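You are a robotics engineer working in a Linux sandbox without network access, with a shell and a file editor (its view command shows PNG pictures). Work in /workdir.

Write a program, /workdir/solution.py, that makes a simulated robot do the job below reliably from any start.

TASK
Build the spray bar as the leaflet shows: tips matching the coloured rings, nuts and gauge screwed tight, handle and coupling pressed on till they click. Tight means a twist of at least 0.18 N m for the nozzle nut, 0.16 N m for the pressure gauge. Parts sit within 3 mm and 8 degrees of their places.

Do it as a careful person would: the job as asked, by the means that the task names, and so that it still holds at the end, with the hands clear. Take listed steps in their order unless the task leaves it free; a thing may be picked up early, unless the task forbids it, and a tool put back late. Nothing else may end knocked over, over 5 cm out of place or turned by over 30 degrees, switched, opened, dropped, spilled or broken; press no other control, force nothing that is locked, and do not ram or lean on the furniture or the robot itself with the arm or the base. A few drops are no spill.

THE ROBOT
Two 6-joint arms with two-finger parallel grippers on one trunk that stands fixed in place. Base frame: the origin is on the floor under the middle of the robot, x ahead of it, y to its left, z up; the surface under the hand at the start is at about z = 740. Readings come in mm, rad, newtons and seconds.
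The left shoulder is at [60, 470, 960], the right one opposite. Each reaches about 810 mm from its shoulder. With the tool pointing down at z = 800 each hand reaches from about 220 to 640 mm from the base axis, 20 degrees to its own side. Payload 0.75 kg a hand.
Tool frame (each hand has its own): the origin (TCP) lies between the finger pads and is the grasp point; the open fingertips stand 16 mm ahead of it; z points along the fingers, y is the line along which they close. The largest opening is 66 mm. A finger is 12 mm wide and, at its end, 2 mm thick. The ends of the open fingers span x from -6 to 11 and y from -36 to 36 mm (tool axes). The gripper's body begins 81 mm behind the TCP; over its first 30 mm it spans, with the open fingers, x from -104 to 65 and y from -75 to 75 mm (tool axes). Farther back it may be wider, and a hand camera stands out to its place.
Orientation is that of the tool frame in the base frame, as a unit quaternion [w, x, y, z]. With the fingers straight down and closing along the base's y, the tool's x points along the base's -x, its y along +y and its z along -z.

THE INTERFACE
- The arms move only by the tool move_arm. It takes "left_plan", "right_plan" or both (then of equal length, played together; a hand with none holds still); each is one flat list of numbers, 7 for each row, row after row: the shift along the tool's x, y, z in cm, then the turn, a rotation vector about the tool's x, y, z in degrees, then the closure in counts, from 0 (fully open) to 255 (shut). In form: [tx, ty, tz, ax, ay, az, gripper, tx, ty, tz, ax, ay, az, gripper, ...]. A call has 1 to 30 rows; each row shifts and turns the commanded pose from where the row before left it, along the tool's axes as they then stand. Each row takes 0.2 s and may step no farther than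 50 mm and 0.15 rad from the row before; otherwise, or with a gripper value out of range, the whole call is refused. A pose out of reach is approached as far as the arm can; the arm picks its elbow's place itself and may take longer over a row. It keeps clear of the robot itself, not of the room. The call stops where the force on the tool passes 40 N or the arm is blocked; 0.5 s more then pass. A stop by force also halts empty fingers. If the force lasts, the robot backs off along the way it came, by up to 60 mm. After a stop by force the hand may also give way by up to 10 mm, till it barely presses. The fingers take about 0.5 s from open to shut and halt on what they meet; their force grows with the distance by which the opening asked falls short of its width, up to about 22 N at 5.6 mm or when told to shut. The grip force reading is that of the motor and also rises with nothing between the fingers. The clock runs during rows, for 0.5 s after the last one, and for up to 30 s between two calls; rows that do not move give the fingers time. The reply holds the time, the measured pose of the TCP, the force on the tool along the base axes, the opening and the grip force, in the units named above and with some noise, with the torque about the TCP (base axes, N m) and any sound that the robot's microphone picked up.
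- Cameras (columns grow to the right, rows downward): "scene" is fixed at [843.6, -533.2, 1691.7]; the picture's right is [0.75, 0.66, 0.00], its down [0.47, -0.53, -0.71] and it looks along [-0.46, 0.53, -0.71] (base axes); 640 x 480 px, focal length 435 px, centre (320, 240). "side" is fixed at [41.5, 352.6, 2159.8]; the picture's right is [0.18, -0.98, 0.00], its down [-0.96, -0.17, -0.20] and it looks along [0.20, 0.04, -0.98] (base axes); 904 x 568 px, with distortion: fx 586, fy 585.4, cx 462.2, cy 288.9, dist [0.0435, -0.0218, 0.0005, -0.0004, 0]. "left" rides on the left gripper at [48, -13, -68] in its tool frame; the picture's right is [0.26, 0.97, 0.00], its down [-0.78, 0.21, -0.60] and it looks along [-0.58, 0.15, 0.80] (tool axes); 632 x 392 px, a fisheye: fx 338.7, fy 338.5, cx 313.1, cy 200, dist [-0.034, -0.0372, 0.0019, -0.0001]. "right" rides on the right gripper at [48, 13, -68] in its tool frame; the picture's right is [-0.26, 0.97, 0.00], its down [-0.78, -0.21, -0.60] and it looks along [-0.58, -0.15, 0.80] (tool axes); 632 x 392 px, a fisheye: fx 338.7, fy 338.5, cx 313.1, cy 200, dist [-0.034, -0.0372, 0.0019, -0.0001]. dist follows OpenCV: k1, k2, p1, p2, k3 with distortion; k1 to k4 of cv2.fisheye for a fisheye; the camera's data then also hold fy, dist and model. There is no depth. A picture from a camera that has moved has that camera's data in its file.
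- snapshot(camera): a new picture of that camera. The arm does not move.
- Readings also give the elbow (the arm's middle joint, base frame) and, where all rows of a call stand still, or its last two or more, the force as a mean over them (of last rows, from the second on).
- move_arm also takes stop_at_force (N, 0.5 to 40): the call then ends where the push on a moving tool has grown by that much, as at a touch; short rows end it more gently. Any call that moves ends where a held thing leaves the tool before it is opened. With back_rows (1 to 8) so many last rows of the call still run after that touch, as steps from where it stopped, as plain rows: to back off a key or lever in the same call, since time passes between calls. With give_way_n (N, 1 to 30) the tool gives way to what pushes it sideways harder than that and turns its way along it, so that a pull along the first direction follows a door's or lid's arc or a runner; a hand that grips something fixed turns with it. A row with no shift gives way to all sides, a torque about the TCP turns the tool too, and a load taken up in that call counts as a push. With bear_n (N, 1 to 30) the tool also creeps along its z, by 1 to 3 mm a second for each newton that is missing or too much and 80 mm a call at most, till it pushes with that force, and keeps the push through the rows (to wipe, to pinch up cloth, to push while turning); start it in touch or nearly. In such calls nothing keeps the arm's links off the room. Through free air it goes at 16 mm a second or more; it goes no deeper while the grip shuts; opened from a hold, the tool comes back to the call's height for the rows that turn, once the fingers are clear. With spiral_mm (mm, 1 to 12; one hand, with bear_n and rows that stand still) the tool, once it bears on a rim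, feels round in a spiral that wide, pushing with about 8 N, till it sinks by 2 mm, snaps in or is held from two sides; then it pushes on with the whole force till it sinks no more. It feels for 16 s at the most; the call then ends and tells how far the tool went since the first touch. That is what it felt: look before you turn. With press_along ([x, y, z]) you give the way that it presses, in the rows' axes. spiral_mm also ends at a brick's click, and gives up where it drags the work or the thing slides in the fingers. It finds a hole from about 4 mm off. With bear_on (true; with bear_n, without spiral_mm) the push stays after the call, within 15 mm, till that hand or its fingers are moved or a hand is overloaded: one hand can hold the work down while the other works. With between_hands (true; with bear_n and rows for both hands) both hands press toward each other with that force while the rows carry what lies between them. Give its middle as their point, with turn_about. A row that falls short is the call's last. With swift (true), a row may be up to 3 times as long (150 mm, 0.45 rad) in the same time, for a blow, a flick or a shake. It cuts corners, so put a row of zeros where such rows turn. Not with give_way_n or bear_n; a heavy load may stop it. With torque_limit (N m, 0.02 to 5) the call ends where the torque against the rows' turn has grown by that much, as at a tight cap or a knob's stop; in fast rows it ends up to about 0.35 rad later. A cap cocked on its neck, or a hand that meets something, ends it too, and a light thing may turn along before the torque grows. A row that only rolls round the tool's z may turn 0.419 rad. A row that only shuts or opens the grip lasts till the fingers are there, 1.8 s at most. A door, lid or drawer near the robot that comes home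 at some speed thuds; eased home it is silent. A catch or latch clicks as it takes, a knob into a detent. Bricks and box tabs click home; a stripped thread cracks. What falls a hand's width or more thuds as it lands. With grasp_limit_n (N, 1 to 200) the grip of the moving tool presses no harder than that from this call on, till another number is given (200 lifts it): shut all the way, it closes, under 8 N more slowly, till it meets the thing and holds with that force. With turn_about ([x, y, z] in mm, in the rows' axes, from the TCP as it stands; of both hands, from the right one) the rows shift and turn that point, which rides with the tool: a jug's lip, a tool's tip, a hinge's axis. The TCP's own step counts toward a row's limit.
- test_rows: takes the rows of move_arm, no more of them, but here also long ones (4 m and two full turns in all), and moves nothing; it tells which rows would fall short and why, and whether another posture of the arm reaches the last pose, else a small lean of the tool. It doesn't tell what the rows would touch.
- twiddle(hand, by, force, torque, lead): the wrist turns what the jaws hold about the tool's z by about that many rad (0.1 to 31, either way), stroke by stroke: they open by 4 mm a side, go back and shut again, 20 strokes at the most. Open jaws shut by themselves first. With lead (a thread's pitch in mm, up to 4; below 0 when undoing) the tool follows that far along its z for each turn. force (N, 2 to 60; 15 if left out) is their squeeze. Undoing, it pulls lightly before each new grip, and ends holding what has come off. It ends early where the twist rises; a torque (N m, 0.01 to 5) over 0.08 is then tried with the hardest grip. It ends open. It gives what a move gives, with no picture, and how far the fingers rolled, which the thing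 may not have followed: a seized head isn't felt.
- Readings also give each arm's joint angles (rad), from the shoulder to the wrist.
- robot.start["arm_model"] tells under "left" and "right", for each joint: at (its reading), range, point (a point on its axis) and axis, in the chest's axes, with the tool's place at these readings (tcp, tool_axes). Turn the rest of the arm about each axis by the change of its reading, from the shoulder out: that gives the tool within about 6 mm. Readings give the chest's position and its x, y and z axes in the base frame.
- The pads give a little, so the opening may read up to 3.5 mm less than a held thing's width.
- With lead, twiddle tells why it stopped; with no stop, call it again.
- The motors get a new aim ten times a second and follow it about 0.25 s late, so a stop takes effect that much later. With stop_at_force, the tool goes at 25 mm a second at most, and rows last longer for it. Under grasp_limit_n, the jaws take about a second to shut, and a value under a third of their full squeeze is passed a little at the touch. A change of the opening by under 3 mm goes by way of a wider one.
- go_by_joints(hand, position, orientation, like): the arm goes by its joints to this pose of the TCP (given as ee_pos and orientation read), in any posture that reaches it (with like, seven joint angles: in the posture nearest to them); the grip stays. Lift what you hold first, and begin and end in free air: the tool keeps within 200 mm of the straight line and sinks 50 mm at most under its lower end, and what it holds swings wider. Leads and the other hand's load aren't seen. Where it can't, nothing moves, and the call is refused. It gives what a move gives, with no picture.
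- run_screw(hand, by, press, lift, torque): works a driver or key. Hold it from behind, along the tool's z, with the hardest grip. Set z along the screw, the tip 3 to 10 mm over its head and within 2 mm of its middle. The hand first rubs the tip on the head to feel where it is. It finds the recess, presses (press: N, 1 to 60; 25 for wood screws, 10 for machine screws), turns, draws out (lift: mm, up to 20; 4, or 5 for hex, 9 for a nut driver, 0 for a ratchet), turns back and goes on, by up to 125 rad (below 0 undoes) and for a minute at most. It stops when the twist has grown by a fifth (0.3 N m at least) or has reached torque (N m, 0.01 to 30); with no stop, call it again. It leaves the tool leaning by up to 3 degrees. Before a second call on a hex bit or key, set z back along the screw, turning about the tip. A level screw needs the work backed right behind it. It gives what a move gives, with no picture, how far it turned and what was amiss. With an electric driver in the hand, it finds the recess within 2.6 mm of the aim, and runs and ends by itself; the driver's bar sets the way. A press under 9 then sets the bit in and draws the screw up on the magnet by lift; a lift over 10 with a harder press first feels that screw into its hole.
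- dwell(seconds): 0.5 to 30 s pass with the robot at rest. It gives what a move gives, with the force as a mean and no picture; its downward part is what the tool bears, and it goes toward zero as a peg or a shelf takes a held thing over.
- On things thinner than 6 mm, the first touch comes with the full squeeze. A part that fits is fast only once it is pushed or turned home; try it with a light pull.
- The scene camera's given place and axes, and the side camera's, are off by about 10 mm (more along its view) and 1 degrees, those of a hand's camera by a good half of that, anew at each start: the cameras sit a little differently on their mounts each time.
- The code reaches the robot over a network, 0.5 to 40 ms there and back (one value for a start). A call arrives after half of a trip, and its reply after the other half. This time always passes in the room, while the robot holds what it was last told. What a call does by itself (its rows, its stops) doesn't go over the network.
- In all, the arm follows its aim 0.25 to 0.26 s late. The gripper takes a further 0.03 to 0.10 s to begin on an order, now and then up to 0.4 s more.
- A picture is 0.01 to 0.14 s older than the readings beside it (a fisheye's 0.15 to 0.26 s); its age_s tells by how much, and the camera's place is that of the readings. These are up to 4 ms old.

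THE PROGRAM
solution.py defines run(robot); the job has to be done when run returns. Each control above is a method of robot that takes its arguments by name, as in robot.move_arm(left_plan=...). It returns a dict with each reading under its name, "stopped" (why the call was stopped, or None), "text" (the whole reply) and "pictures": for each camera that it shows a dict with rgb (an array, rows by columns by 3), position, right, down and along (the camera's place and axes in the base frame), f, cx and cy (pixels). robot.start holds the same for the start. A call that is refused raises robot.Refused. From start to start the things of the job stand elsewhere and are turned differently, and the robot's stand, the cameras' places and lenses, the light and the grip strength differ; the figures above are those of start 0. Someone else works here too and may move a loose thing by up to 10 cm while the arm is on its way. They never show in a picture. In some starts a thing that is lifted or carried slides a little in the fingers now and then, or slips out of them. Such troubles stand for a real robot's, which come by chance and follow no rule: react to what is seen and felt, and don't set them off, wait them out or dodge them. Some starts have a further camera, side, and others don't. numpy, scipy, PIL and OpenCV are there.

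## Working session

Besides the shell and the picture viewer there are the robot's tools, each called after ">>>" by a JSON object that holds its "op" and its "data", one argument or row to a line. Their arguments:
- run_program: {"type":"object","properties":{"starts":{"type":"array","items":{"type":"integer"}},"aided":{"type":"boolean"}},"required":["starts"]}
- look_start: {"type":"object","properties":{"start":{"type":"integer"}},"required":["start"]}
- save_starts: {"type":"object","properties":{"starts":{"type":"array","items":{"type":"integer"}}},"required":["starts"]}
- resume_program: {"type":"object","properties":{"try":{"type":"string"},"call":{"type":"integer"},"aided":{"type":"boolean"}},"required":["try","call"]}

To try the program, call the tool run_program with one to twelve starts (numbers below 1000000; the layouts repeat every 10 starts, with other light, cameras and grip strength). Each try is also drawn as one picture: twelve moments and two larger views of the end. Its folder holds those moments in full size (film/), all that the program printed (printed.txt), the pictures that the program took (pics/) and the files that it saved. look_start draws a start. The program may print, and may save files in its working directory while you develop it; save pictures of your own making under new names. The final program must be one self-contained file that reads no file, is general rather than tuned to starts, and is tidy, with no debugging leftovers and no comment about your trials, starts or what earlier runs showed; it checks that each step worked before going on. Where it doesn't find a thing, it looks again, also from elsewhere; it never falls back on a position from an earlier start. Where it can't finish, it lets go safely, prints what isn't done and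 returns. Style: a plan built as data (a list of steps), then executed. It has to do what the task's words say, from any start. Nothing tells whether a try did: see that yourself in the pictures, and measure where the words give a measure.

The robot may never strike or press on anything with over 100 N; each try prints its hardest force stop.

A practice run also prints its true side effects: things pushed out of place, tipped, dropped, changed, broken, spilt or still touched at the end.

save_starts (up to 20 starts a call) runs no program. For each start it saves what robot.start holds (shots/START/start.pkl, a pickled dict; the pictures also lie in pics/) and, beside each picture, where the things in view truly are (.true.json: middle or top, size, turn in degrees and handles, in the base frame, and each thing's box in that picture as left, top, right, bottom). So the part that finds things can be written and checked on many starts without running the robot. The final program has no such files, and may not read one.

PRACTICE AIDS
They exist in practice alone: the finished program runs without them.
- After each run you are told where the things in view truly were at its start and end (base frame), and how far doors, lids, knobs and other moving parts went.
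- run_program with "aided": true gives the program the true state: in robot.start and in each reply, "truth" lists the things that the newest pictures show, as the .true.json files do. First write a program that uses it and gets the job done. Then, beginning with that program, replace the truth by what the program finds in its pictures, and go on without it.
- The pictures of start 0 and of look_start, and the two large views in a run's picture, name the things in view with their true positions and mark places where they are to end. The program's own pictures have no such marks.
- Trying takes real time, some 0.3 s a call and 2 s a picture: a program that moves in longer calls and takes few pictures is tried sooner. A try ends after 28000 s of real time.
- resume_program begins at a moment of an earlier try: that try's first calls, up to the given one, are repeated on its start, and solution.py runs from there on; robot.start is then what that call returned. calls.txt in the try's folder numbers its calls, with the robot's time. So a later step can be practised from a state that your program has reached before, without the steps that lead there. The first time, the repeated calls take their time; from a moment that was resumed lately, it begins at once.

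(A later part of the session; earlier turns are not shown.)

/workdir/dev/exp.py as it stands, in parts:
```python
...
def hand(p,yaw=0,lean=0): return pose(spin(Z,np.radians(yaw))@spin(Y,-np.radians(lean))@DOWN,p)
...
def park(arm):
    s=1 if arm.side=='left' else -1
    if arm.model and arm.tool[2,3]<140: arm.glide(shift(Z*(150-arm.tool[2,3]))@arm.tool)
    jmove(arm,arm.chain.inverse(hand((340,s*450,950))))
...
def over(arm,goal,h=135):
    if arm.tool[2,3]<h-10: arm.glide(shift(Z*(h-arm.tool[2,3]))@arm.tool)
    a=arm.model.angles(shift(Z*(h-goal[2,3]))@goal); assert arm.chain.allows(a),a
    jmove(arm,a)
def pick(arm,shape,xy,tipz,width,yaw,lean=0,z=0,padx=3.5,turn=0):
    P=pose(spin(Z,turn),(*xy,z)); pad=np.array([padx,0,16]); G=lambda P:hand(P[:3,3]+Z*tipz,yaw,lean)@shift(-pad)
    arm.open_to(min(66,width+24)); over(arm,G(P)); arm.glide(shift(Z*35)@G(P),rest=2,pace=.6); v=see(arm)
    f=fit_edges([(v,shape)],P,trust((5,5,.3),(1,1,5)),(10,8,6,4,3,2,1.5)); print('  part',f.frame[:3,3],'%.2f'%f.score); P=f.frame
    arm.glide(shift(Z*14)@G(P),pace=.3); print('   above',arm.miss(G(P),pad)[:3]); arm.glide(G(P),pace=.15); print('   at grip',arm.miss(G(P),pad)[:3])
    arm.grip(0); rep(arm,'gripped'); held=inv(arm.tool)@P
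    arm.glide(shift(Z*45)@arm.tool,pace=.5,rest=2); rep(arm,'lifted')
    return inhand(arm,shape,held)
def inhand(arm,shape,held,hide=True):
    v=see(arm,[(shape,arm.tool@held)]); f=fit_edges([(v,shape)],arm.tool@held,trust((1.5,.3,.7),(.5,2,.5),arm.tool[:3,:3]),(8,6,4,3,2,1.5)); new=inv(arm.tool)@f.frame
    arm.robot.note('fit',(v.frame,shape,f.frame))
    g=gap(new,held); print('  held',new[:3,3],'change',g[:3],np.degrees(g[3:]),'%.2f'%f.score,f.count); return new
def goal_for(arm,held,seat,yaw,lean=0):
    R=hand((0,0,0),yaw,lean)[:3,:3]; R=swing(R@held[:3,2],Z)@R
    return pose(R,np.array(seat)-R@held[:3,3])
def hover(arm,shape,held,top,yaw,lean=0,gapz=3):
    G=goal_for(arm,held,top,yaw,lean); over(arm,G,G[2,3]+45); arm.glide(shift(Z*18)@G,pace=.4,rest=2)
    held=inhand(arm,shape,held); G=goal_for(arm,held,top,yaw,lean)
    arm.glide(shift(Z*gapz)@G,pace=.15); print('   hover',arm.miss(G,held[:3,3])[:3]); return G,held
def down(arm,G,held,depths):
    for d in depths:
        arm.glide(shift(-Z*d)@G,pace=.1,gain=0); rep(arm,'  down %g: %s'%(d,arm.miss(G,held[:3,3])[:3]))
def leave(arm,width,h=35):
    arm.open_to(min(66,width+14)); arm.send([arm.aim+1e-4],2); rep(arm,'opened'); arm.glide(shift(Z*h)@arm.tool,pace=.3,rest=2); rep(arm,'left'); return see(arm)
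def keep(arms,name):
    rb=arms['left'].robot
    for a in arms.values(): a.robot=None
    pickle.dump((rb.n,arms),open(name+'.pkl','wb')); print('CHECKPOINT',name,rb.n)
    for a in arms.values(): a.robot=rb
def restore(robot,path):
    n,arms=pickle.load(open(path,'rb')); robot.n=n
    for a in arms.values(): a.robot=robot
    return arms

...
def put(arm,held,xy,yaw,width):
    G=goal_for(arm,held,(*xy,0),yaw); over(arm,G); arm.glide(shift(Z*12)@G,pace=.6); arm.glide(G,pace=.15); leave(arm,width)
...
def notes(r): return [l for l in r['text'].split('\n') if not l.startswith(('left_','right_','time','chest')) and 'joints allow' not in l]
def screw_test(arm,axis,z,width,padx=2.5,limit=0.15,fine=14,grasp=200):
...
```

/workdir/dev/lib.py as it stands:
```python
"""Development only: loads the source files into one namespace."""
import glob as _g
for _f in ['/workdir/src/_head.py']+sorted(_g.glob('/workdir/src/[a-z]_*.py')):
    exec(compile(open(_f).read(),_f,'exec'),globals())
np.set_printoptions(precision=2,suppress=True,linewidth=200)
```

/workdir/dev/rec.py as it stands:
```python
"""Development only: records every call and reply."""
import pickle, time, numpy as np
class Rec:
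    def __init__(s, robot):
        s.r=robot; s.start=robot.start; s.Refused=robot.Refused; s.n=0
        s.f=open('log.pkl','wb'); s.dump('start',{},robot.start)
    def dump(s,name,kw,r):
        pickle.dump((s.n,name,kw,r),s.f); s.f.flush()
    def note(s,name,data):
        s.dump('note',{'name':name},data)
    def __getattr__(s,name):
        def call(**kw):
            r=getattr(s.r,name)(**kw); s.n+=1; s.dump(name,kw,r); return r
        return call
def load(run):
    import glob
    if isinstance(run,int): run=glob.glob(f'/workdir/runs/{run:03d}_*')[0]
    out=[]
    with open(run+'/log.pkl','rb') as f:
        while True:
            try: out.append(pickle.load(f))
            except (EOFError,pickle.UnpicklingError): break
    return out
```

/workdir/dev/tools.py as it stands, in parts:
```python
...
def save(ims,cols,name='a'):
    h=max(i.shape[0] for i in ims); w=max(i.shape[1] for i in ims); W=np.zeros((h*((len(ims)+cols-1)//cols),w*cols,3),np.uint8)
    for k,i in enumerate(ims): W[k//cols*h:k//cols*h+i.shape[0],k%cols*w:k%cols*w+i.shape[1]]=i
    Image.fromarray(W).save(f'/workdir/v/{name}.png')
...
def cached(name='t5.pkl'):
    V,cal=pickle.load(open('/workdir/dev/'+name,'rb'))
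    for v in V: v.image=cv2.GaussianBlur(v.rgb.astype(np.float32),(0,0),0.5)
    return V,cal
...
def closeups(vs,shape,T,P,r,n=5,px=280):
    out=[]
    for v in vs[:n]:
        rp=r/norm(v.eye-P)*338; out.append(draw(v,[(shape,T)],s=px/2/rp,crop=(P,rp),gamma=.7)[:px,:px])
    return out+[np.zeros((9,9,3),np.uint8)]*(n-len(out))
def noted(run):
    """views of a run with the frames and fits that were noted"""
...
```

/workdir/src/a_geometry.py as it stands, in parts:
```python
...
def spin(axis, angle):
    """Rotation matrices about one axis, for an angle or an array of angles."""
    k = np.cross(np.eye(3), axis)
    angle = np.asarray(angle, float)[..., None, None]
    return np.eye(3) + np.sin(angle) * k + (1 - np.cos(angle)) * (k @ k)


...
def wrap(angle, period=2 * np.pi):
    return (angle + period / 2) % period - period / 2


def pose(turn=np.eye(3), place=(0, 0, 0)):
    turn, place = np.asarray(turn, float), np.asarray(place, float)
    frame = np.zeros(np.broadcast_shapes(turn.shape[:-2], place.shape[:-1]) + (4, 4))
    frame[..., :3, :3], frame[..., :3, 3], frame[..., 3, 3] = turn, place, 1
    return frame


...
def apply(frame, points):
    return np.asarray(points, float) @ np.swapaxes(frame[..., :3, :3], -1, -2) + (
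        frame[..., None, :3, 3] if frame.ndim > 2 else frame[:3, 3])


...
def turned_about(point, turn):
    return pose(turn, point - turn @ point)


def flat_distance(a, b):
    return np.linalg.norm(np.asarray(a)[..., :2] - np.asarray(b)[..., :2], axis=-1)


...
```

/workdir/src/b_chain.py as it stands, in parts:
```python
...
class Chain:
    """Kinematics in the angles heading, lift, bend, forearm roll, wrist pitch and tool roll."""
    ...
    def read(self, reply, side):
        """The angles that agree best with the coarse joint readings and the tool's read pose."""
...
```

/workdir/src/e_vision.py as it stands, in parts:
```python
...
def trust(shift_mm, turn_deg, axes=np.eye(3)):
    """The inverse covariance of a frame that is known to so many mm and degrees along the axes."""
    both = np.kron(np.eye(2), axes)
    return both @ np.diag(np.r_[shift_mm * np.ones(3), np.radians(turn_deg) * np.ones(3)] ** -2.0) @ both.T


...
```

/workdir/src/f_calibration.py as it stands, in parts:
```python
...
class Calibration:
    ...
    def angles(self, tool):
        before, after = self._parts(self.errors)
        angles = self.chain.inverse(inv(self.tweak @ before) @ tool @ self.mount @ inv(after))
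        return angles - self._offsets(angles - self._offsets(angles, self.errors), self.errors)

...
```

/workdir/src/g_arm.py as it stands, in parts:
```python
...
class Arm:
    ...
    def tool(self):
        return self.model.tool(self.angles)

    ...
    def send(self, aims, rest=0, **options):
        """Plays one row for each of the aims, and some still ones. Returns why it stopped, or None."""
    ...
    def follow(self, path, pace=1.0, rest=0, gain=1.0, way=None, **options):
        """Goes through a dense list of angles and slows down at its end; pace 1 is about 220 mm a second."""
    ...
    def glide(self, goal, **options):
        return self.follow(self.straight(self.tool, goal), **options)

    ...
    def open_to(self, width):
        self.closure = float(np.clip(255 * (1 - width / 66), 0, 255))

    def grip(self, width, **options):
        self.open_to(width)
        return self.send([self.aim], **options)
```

```bash
cd /workdir; python3 - <<'E'
s=open('/workdir/dev/exp.py').read()
s=s.replace("held=inv(arm.tool)@P\n","held=inv(arm.tool)@P; held[1,3]=0\n")
s=s.replace("    arm.open_to(min(66,width+14)); arm.send([arm.aim+1e-4],2)","    arm.follow([arm.angles],way=np.zeros(6),gain=0); arm.open_to(min(66,width+14)); arm.send([arm.aim+1e-4],2)")
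s=s.replace("def hover(arm,shape,held,top,yaw,lean=0,gapz=3):","def hover(arm,shape,held,top,yaw,lean=0,gapz=3,square=False):")
s=s.replace("held=inhand(arm,shape,held); G=goal_for(arm,held,top,yaw,lean)\n","held=inhand(arm,shape,held); G=goal_for(arm,held,top,yaw,lean)\n    if square:\n        P=G@held; e=wrap(np.arctan2(P[1,0],P[0,0]),np.pi); print('   yaw',np.degrees(e)); G=turned_about(np.array(top,float),spin(Z,-e))@G\n")
s=s.replace("trust((1.5,.3,.7),(.5,2,.5),arm.tool[:3,:3])","trust((1.5,.3,.7),(.5,2,2),arm.tool[:3,:3])")
open('/workdir/dev/exp.py','w').write(s)
E
cat > solution.py <<'E'
import sys; sys.path.insert(0,'/workdir/dev')
from exp import *
def run(robot):
    robot=Rec(robot); arms=restore(robot,'/workdir/runs/014_start0/c6.pkl'); L,R=arms.values()
    R.open_to(66); over(R,hand((0,-215,97),35),150); R.glide(hand((0,-215,97),35),pace=.4)
    screw_test(R,(0,-215),96,50,limit=.18,fine=8,grasp=17); R.grip(66); R.grip(0,grasp_limit_n=200)
    for i in range(5):
        R.send([R.aim+np.eye(6)[5]*0.03],2); print(R.angles[5],R.reply['right_torque'],R.reply['right_gripper_force'],notes(R.reply))
    leave(R,50)
    held=pick(R,HANDLE_SHAPE,(-84,-70),8,52,-3,padx=3,turn=-0.05); put(R,held,(-190,40),0,52); park(R); keep(arms,'c7')
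    held=pick(L,HANDLE_SHAPE,(-190,40),8,52,0,padx=3)
    G,held=hover(L,HANDLE_SHAPE,held,(0,213,74),0,square=True); keep(arms,'c8'); down(L,G,held,(3,6,9,12,15,18,21,24)); inhand(L,HANDLE_SHAPE,held); leave(L,52); keep(arms,'c9')
E
```

```text
(no output)
```

>>> {"op": "resume_program", "data": {
  "try": "014_start0",
  "call": 178
}}

```text
start 0: the program ran to its end; ended at 535 s after 81 calls; force stops 0; side effects: none; picture: runs/016_start0/film.png
truly, at the start (base frame, mm): nozzle strainer middle [283.0, -54.0, 764.0], turned 147.0 degrees; red spray tip middle [304.0, -131.0, 759.0], turned 51.0 degrees; nozzle strainer middle [382.0, 194.0, 764.0], turned -36.0 degrees; yellow spray tip middle [574.0, -7.0, 759.0], turned 126.0 degrees; nozzle strainer middle [304.0, 0.0, 764.0], turned -163.0 degrees; blue spray tip middle [574.0, -271.0, 759.0], turned 57.0 degrees; nozzle strainer middle [542.0, 161.0, 764.0], turned -89.0 degrees; yellow spray tip middle [562.0, -218.0, 759.0], turned 41.0 degrees; nozzle strainer middle [292.0, 83.0, 764.0], turned -167.0 degrees; red spray tip middle [387.0, -360.0, 759.0], turned 129.0 degrees; nozzle nut middle [358.0, 342.0, 760.0], turned -151.0 degrees; nozzle nut middle [517.0, 264.0, 760.0], turned 13.0 degrees; nozzle nut middle [649.0, 256.0, 752.0], turned -41.0 degrees; nozzle nut middle [274.0, 265.0, 760.0], turned -24.0 degrees; nozzle nut middle [639.0, 164.0, 752.0], turned 27.0 degrees; pressure gauge middle [317.0, -405.0, 771.0], turned 141.0 degrees
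truly, at the end (base frame, mm): red spray tip middle [304.0, -131.0, 759.0], turned 51.0 degrees; nozzle strainer middle [382.0, 194.0, 764.0], turned -36.0 degrees; yellow spray tip middle [574.0, -7.0, 759.0], turned 126.0 degrees; nozzle strainer middle [312.0, 19.0, 756.0], turned 164.0 degrees; blue spray tip middle [574.0, -271.0, 759.0], turned 57.0 degrees; nozzle strainer middle [542.0, 161.0, 764.0], turned -89.0 degrees; yellow spray tip middle [470.0, -155.0, 840.0], turned 35.0 degrees; nozzle strainer middle [292.0, 83.0, 764.0], turned -167.0 degrees; red spray tip middle [387.0, -360.0, 759.0], turned 129.0 degrees; nozzle nut middle [358.0, 342.0, 760.0], turned -151.0 degrees; nozzle nut middle [517.0, 264.0, 760.0], turned 13.0 degrees; nozzle nut middle [649.0, 256.0, 752.0], turned -41.0 degrees; nozzle nut middle [470.0, -155.0, 829.0], turned 66.0 degrees; nozzle nut middle [639.0, 164.0, 752.0], turned 27.0 degrees; pressure gauge middle [470.0, -300.0, 825.0], turned 146.0 degrees; hose coupling middle [295.0, -222.0, 777.0], turned 128.0 degrees
.6  -6.55  9.8   2.21 -0.64 -6.43] None []
lifted n 240 t 511.9 tool [-183.41   39.71   68.03] w 51.0 gf 22.3 F [0.4, -2.3, -7.2] T [-0.18, -0.15, 0.02] lag [ -1.42 -33.73  11.     0.56  -3.5   -2.02] None []
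  see 241 True 0.81 108 [-0.25  0.2  -0.12]
  held [ 5.8  -0.07 26.24] change [-0.61 -0.07 -0.6 ] [ 0.2  -0.71 -0.46] 0.67 71
  see 245 True 0.69 236 [ 0.03 -0.45  0.49]
  held [ 5.89 -0.12 26.06] change [ 0.09 -0.05 -0.18] [0.06 0.25 0.07] 0.67 70
   yaw 0.31893071315218774
   hover [-0.66 -1.93  3.79]
CHECKPOINT c8 246
  down 3: [ 0.5  -0.96 -0.07] n 247 t 520.0 tool [  6.35 212.22 100.  ] w 51.0 gf 22.0 F [-7.6, 5.3, 4.2] T [0.14, 0.28, 0.0] lag [-3.49 -0.52  8.37 -2.46  5.26 -3.33] None []
  down 6: [-0.59  0.04 -7.02] n 248 t 521.4 tool [  5.32 213.11  93.04] w 51.0 gf 21.5 F [-8.6, 6.5, 1.3] T [-0.15, -0.17, 0.04] lag [-4.07 -3.08 -0.64 -0.75 -2.31 -3.16] None []
  down 9: [-0.28 -0.17 -7.71] n 249 t 522.5 tool [  5.62 212.9   92.35] w 51.0 gf 22.3 F [-12.0, 8.6, 1.0] T [0.21, 0.12, -0.01] lag [-3.96 -0.91 13.39  5.16  2.94 -1.06] None []
  down 12: [-0.18 -0.19 -9.19] n 250 t 523.8 tool [  5.68 212.93  90.87] w 51.0 gf 22.1 F [1.7, -1.4, 9.5] T [0.31, 0.11, -0.05] lag [-3.78  2.49 -3.5   5.03  3.29  3.09] None ['heard: snap']
  down 15: [-0.19 -0.28 -9.29] n 251 t 525.1 tool [  5.67 212.85  90.78] w 51.0 gf 21.9 F [-8.1, 5.4, 11.3] T [0.32, 0.05, -0.04] lag [-3.88  6.15 -3.64  5.01 10.13  3.03] None []
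  down 18: [-0.02 -0.4  -9.49] n 252 t 526.6 tool [  5.82 212.76  90.58] w 51.0 gf 21.7 F [-0.3, 0.0, 16.2] T [0.3, 0.24, -0.05] lag [-3.53 10.37 -8.52  4.25 14.69  3.39] None []
  down 21: [  0.27  -0.7  -10.16] n 253 t 528.1 tool [  6.08 212.48  89.92] w 51.0 gf 21.9 F [-9.6, 7.1, 16.3] T [0.24, 0.24, -0.08] lag [ -3.59  13.17 -11.44   4.24  19.     3.37] None []
  down 24: [  1.01  -0.53 -13.31] n 254 t 529.9 tool [  6.78 212.78  86.77] w 51.0 gf 21.6 F [-8.2, 7.0, 17.4] T [0.25, 0.24, -0.02] lag [-1.63 14.62 -8.13  2.17 13.58  2.37] None []
  see 255 True 0.73 152 [-0.3   0.2   0.76]
  held [ 6.6   0.07 23.25] change [ 0.71  0.19 -2.81] [-0.29  0.15  0.38] 0.66 69
opened n 257 t 532.8 tool [  6.36 212.7   87.53] w 65.9 gf 0.0 F [2.8, -2.7, -0.6] T [-0.05, -0.16, -0.03] lag [ -0.64 -18.63   1.63  -0.11  -0.2    1.16] None []
left n 258 t 534.7 tool [  5.17 213.38 120.75] w 65.9 gf 0.1 F [1.5, -1.3, -5.3] T [-0.21, -0.11, 0.02] lag [ -0.81 -31.94  11.     0.5   -3.5   -0.24] None []
  see 259 True 0.60 243 [ 0.16  0.23 -0.74]
CHECKPOINT c9 259
```

```bash
cd /workdir; cat runs/016_start0/printed.txt | sed 's/lag \[[^]]*\]//' | cut -c1-220
```

```text
  back [-0.37  0.23 -3.  ]
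stroke 4.78 [ 0.13 -0.11 -4.91] n 186 t 419.1 tool [   0.11 -217.61   91.09] w 48.7 gf 14.7 F [5.6, 3.1, 6.0] T [-0.15, 0.24, 0.12]  None []
  back [ 0.12 -0.45  0.28]
stroke 9.57 [ 0.38 -0.15 -1.21] n 191 t 434.8 tool [   0.36 -217.65   94.81] w 48.9 gf 14.9 F [5.0, 2.1, 10.1] T [-0.25, 0.41, 0.12]  None []
  back [ 0.79  1.03 -0.01]
stroke 14.34 [ 0.19  0.48 -1.33] n 196 t 451.8 tool [   0.21 -217.02   94.68] w 49.1 gf 14.7 F [-1.7, -0.6, 1.9] T [0.25, -0.3, -0.01]  stopped in row 19 (right hand): the torque grew by the amount asked; the commanded p
14.344 [ 0.01  0.53 -1.26] [0.06, -0.51, 0.28] lag -23 49.1 []
14.354 [ 0.08  0.54 -1.21] [0.06, -0.4, 0.27] lag -37 49.1 []
14.384 [ 0.13  0.54 -1.22] [0.08, -0.47, 0.31] lag -33 49.1 []
14.409 [ 0.11  0.51 -1.22] [0.08, -0.57, 0.34] lag -32 49.1 []
14.427 [ 0.27  0.53 -1.28] [-0.25, 0.32, 0.34] lag -40 49.1 []
14.448 [ 0.16  0.51 -1.22] [0.12, -0.56, 0.36] lag -44 49.1 []
14.476 [ 0.27  0.54 -1.29] [-0.24, 0.16, 0.35] lag -40 49.1 []
14.498 [ 0.23  0.52 -1.2 ] [0.1, -0.47, 0.37] lag -44 49.1 []
2.1693530137905053 [0.24, -0.11, 0.18] 22.1 []
2.1858474671795594 [0.05, -0.27, 0.37] 21.7 []
2.217656409139782 [0.13, -0.49, 0.35] 21.7 []
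2.240004809249385 [0.14, -0.55, 0.38] 21.8 []
2.262650466398088 [0.14, -0.35, 0.49] 21.2 []
opened n 213 t 471.1 tool [  -0.29 -216.71   94.51] w 63.8 gf 0.0 F [-2.1, -0.7, -0.4] T [0.14, -0.13, -0.01]  None []
left n 214 t 473.0 tool [  -0.36 -216.59  126.67] w 63.8 gf 0.0 F [2.3, 0.6, -6.6] T [0.06, -0.27, 0.04]  None []
  see 215 True 0.62 187 [-0.06 -0.07 -0.3 ]
  see 218 True 0.68 363 [ 0.04 -0.01  0.04]
  part [-83.99 -69.99   0.14] 0.71
   above [ 1.48  1.68 14.54]
   at grip [ 0.14 -0.6   0.63]
gripped n 221 t 483.0 tool [-81.71 -70.57  24.02] w 51.0 gf 21.7 F [0.8, -0.2, 6.6] T [-0.19, 0.25, 0.02]  None []
lifted n 222 t 484.9 tool [-81.92 -71.33  65.34] w 51.0 gf 21.5 F [0.1, -0.7, -8.1] T [0.3, -0.2, -0.04]  None []
  see 223 True 0.68 359 [-0.29 -0.09 -0.31]
  held [ 2.6  -0.   23.44] change [ 0.36 -0.   -0.44] [-0.37  0.01 -0.18] 0.68 70
opened n 229 t 493.7 tool [-186.43   39.99   24.01] w 65.9 gf 0.0 F [-0.5, -2.3, 0.0] T [-0.16, 0.12, -0.08]  None []
left n 230 t 495.6 tool [-185.76   40.44   56.54] w 65.9 gf 0.1 F [-0.9, -0.5, -6.9] T [0.25, -0.22, 0.05]  None []
  see 231 True 0.82 90 [ 0.35  0.15 -0.24]
CHECKPOINT c7 233
  see 236 True 0.79 69 [-0.07 -0.19  0.36]
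  part [-188.86   39.3     0.09] 0.69
   above [-1.11  0.68 12.63]
   at grip [ 2.03 -1.07  3.51]
gripped n 239 t 510.0 tool [-182.68   37.86   27.  ] w 51.0 gf 22.2 F [-1.2, 2.3, 3.7] T [0.34, 0.08, 0.02]  None []
lifted n 240 t 511.9 tool [-183.41   39.71   68.03] w 51.0 gf 22.3 F [0.4, -2.3, -7.2] T [-0.18, -0.15, 0.02]  None []
  see 241 True 0.81 108 [-0.25  0.2  -0.12]
  held [ 5.8  -0.07 26.24] change [-0.61 -0.07 -0.6 ] [ 0.2  -0.71 -0.46] 0.67 71
  see 245 True 0.69 236 [ 0.03 -0.45  0.49]
  held [ 5.89 -0.12 26.06] change [ 0.09 -0.05 -0.18] [0.06 0.25 0.07] 0.67 70
   yaw 0.31893071315218774
   hover [-0.66 -1.93  3.79]
CHECKPOINT c8 246
  down 3: [ 0.5  -0.96 -0.07] n 247 t 520.0 tool [  6.35 212.22 100.  ] w 51.0 gf 22.0 F [-7.6, 5.3, 4.2] T [0.14, 0.28, 0.0]  None []
  down 6: [-0.59  0.04 -7.02] n 248 t 521.4 tool [  5.32 213.11  93.04] w 51.0 gf 21.5 F [-8.6, 6.5, 1.3] T [-0.15, -0.17, 0.04]  None []
  down 9: [-0.28 -0.17 -7.71] n 249 t 522.5 tool [  5.62 212.9   92.35] w 51.0 gf 22.3 F [-12.0, 8.6, 1.0] T [0.21, 0.12, -0.01]  None []
  down 12: [-0.18 -0.19 -9.19] n 250 t 523.8 tool [  5.68 212.93  90.87] w 51.0 gf 22.1 F [1.7, -1.4, 9.5] T [0.31, 0.11, -0.05]  None ['heard: snap']
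  down 15: [-0.19 -0.28 -9.29] n 251 t 525.1 tool [  5.67 212.85  90.78] w 51.0 gf 21.9 F [-8.1, 5.4, 11.3] T [0.32, 0.05, -0.04]  None []
  down 18: [-0.02 -0.4  -9.49] n 252 t 526.6 tool [  5.82 212.76  90.58] w 51.0 gf 21.7 F [-0.3, 0.0, 16.2] T [0.3, 0.24, -0.05]  None []
  down 21: [  0.27  -0.7  -10.16] n 253 t 528.1 tool [  6.08 212.48  89.92] w 51.0 gf 21.9 F [-9.6, 7.1, 16.3] T [0.24, 0.24, -0.08]  None []
  down 24: [  1.01  -0.53 -13.31] n 254 t 529.9 tool [  6.78 212.78  86.77] w 51.0 gf 21.6 F [-8.2, 7.0, 17.4] T [0.25, 0.24, -0.02]  None []
  see 255 True 0.73 152 [-0.3   0.2   0.76]
  held [ 6.6   0.07 23.25] change [ 0.71  0.19 -2.81] [-0.29  0.15  0.38] 0.66 69
opened n 257 t 532.8 tool [  6.36 212.7   87.53] w 65.9 gf 0.0 F [2.8, -2.7, -0.6] T [-0.05, -0.16, -0.03]  None []
left n 258 t 534.7 tool [  5.17 213.38 120.75] w 65.9 gf 0.1 F [1.5, -1.3, -5.3] T [-0.21, -0.11, 0.02]  None []
  see 259 True 0.60 243 [ 0.16  0.23 -0.74]
CHECKPOINT c9 259
```

```bash
cd /workdir/dev; cat t3.py; python3 - <<'E'
from tools import *
st=pickle.load(open('/workdir/shots/0/start.pkl','rb')); ch={h:Chain(st,h) for h in('left','right')}
c=ch['right']; print(c.upper,c.fore,c.hand,c.low,c.high)
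D=pickle.load(open('t3.pkl','rb')); print(type(D),list(D)[:3] if isinstance(D,dict) else D[0])
E
python3 - <<'E'
import json
for s in range(10):
    t=json.load(open(__import__('glob').glob(f'/workdir/shots/{s}/pics/*scene.true.json')[0]))
    if s==0: print(str(t)[:600])
E
```

```text
from tools import *
ims=[]; out={}
for s in range(20):
    st=pickle.load(open(f'../shots/{s}/start.pkl','rb'))
    for h in('left','right'):
        ch=Chain(st,h); v=View(st['pictures'][h],ch.read(st,h),st[h+'_width']); M0=nominal_mount(st,h)
        t=time.time(); M,sc=find_mount([v],M0); t1=time.time()-t
        v.frame=ch.forward(v.angles)@M; v.mask_fingers(M)
        t=time.time(); f=find_board(v,748); t2=time.time()-t
        g=gap(M,M0); b=gap(f.frame,np.eye(4))
        print(s,h,'%.2f'%sc,g[:3],np.degrees(g[3:]),'| %.2f %d'%(f.score,f.count),b[:3].round(),np.degrees(b[3:]).round(1),'%.1f %.1f'%(t1,t2))
        ims.append(draw(v,[(BOARD,f.frame)],s=0.75,mask=True,text=f'{s}{h}')); out[s,h]=(v,M,f)
pickle.dump(out,open('t3.pkl','wb'))
save(ims[:16],4)
305.839522195193 300.0161063094606 199.7242849569176 [-2.99  0.21  0.3  -2.99  0.25 -2.99] [2.99 3.13 2.85 2.99 2.14 3.  ]
<class 'dict'> [(0, 'left'), (0, 'right'), (1, 'left')]
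{'time_s': 0.0, 'things': [{'name': 'nozzle strainer', 'centre': [283.0, -54.0, 764.0], 'size': [19.0, 19.0, 33.0], 'yaw': 147.0, 'tilt': 0, 'foot_top_z': [748.0, 781.0], 'box': [274, 288, 281, 299]}, {'name': 'red spray tip', 'centre': [304.0, -131.0, 759.0], 'size': [19.0, 19.0, 22.0], 'yaw': 51.0, 'tilt': 0, 'foot_top_z': [748.0, 770.0], 'box': [260, 313, 267, 321]}, {'name': 'nozzle strainer', 'centre': [382.0, 194.0, 764.0], 'size': [19.0, 19.0, 33.0], 'yaw': -36.0, 'tilt': 0, 'foot_top_z': [748.0, 781.0], 'box': [358, 255, 365, 266]}, {'name': 'yellow spray tip', 'centre': [574.0, -7.0, 
```

```bash
cd /workdir/dev; python3 - <<'E'
from tools import *
import json,glob
D=pickle.load(open('t3.pkl','rb'))
for s in range(10):
    fs=[D[k,'right'][2].frame for k in (s,s+10)]; p=np.mean([f[:3,3] for f in fs],0); yaw=np.mean([np.arctan2(f[1,0],f[0,0]) for f in fs]); B=pose(spin(Z,yaw),(*p[:2],748))
    out=[]
    for y,z in ((-140,91),(-70,91),(0,91),(70,91),(140,91),(213,90),(275,87)):
        P=apply(B,[0,y,z]); best=[]
        for sh in ((60,470,960),(60,-470,960)):
            r=flat_distance(P,sh); L=[l for l in range(0,60) if np.hypot(r-200*np.sin(np.radians(l)),P[2]+200*np.cos(np.radians(l))-960)<599]
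            best.append('%2d'%L[0] if L else '--')
        out.append('/'.join(best))
    print(s,p[:2].round(),'%.1f'%np.degrees(yaw),'  '.join(out))
for s in range(10):
    t=json.load(open(glob.glob(f'/workdir/shots/{s}/pics/*scene.true.json')[0]))['things']; o=[]
    for th in t:
        P=np.array(th['centre']); r=min(flat_distance(P,sh) for sh in ((60,470),(60,-470)))
        if r>590 or th['tilt']>3: o.append('%s%s r%d t%d'%(th['name'][-9:],P[:2].astype(int).tolist(),r,th['tilt']))
    print(s,len(t),o)
E
```

```text
0 [473. -75.] -0.3 --/ 0  46/ 0  27/ 0  11/ 9   0/24   0/44   0/--
1 [541. -82.] 1.5 --/ 0  --/ 0  43/ 7  25/20  11/35   0/57   0/--
2 [ 519. -161.] 0.0 --/ 0  --/ 0  --/ 0  40/ 1  23/14   8/30   0/46
3 [459. -80.] -4.5 --/ 0  43/ 0  25/ 0  10/ 6   0/22   0/42   0/--
4 [510. -54.] 0.4 --/ 0  48/ 0  29/ 6  13/20   0/36   0/--   0/--
5 [ 482. -143.] 3.0 --/ 0  --/ 0  47/ 0  27/ 0  11/ 9   0/25   0/41
6 [470. -96.] -2.9 --/ 0  52/ 0  31/ 0  15/ 4   1/20   0/39   0/--
7 [470. -67.] 3.7 --/ 0  44/ 0  24/ 0   8/ 9   0/24   0/43   0/--
8 [ 463. -102.] 0.6 --/ 0  53/ 0  31/ 0  15/ 1   0/16   0/33   0/53
9 [456. -89.] -2.8 --/ 0  46/ 0  27/ 0  11/ 3   0/19   0/38   0/--
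0 16 ['spray tip[574, -7] r691 t0', 'ozzle nut[649, 256] r626 t0', 'ozzle nut[639, 164] r654 t0']
1 16 ['spray tip[616, 7] r723 t0', ' strainer[438, 7] r597 t0', ' strainer[596, 213] r594 t0', 'ozzle nut[675, 178] r680 t0', 'ozzle nut[695, 256] r670 t0']
2 16 ['spray tip[696, -431] r637 t105', ' strainer[612, 107] r660 t0', ' strainer[619, 149] r644 t0']
3 16 [' strainer[631, 204] r629 t0', 'ozzle nut[557, 121] r607 t0', 'ozzle nut[601, 313] r563 t21']
4 16 ['spray tip[625, -156] r646 t0', 'spray tip[489, -501] r430 t105', 'spray tip[686, -323] r643 t0', 'ozzle nut[698, 313] r657 t0']
5 16 [' strainer[554, -69] r636 t0', 'ozzle nut[403, 355] r361 t17', 'ozzle nut[599, 196] r604 t25']
6 16 ['spray tip[626, -296] r592 t0', ' strainer[642, 216] r635 t0', ' strainer[581, 123] r625 t0', 'ozzle nut[556, -39] r657 t0', 'ozzle nut[647, 289] r614 t0']
7 16 ['spray tip[583, -98] r641 t0', 'ozzle nut[744, 251] r718 t0']
8 16 [' strainer[554, -112] r610 t0', 'ozzle nut[680, 311] r640 t0', 'ozzle nut[738, 305] r697 t0', 'ozzle nut[604, 237] r591 t18']
9 16 [' strainer[660, 222] r649 t0']
```

```bash
cd /workdir/dev; cat > t10.py <<'E'
from tools import *
V={v.n:v for r in('011_start0','012_start0') for v in noted(r)}; V.update({v.n+1000:v for v in noted('015_start0')}); V.update({v.n+2000:v for v in noted('016_start0')})
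ims=[]
for n,sh,P,h,r in ((21,STRAINER_SHAPE,(-187.06,31.1,0),20,20),(30,None,0,20,20),(39,TIP_SHAPE,(92.96,-132.91,0),11,18),(48,None,0,11,18),(58,GAUGE_SHAPE,(-153.34,-320,0),30,40),(67,None,0,30,40),(101,NUT_SHAPE,(-188.86,41.43,0),12,27),(110,None,0,12,27),(1222,COUPLING_SHAPE,(-175,-136.94,0),30,35),(1227,None,0,30,35),(2218,HANDLE_SHAPE,(-84,-70,0),10,35),(2245,None,0,10,35)):
    v=V[n]
    if sh is None: sh,T=v.items[0]
    else: T=pose(spin(Z,-0.048 if sh is HANDLE_SHAPE else 0),P)
    ims+=closeups([v],sh,T,apply(T,[0,0,h]),r,1,400)
save(ims,4)
E
python3 t10.py
```

```text
(no output)
```

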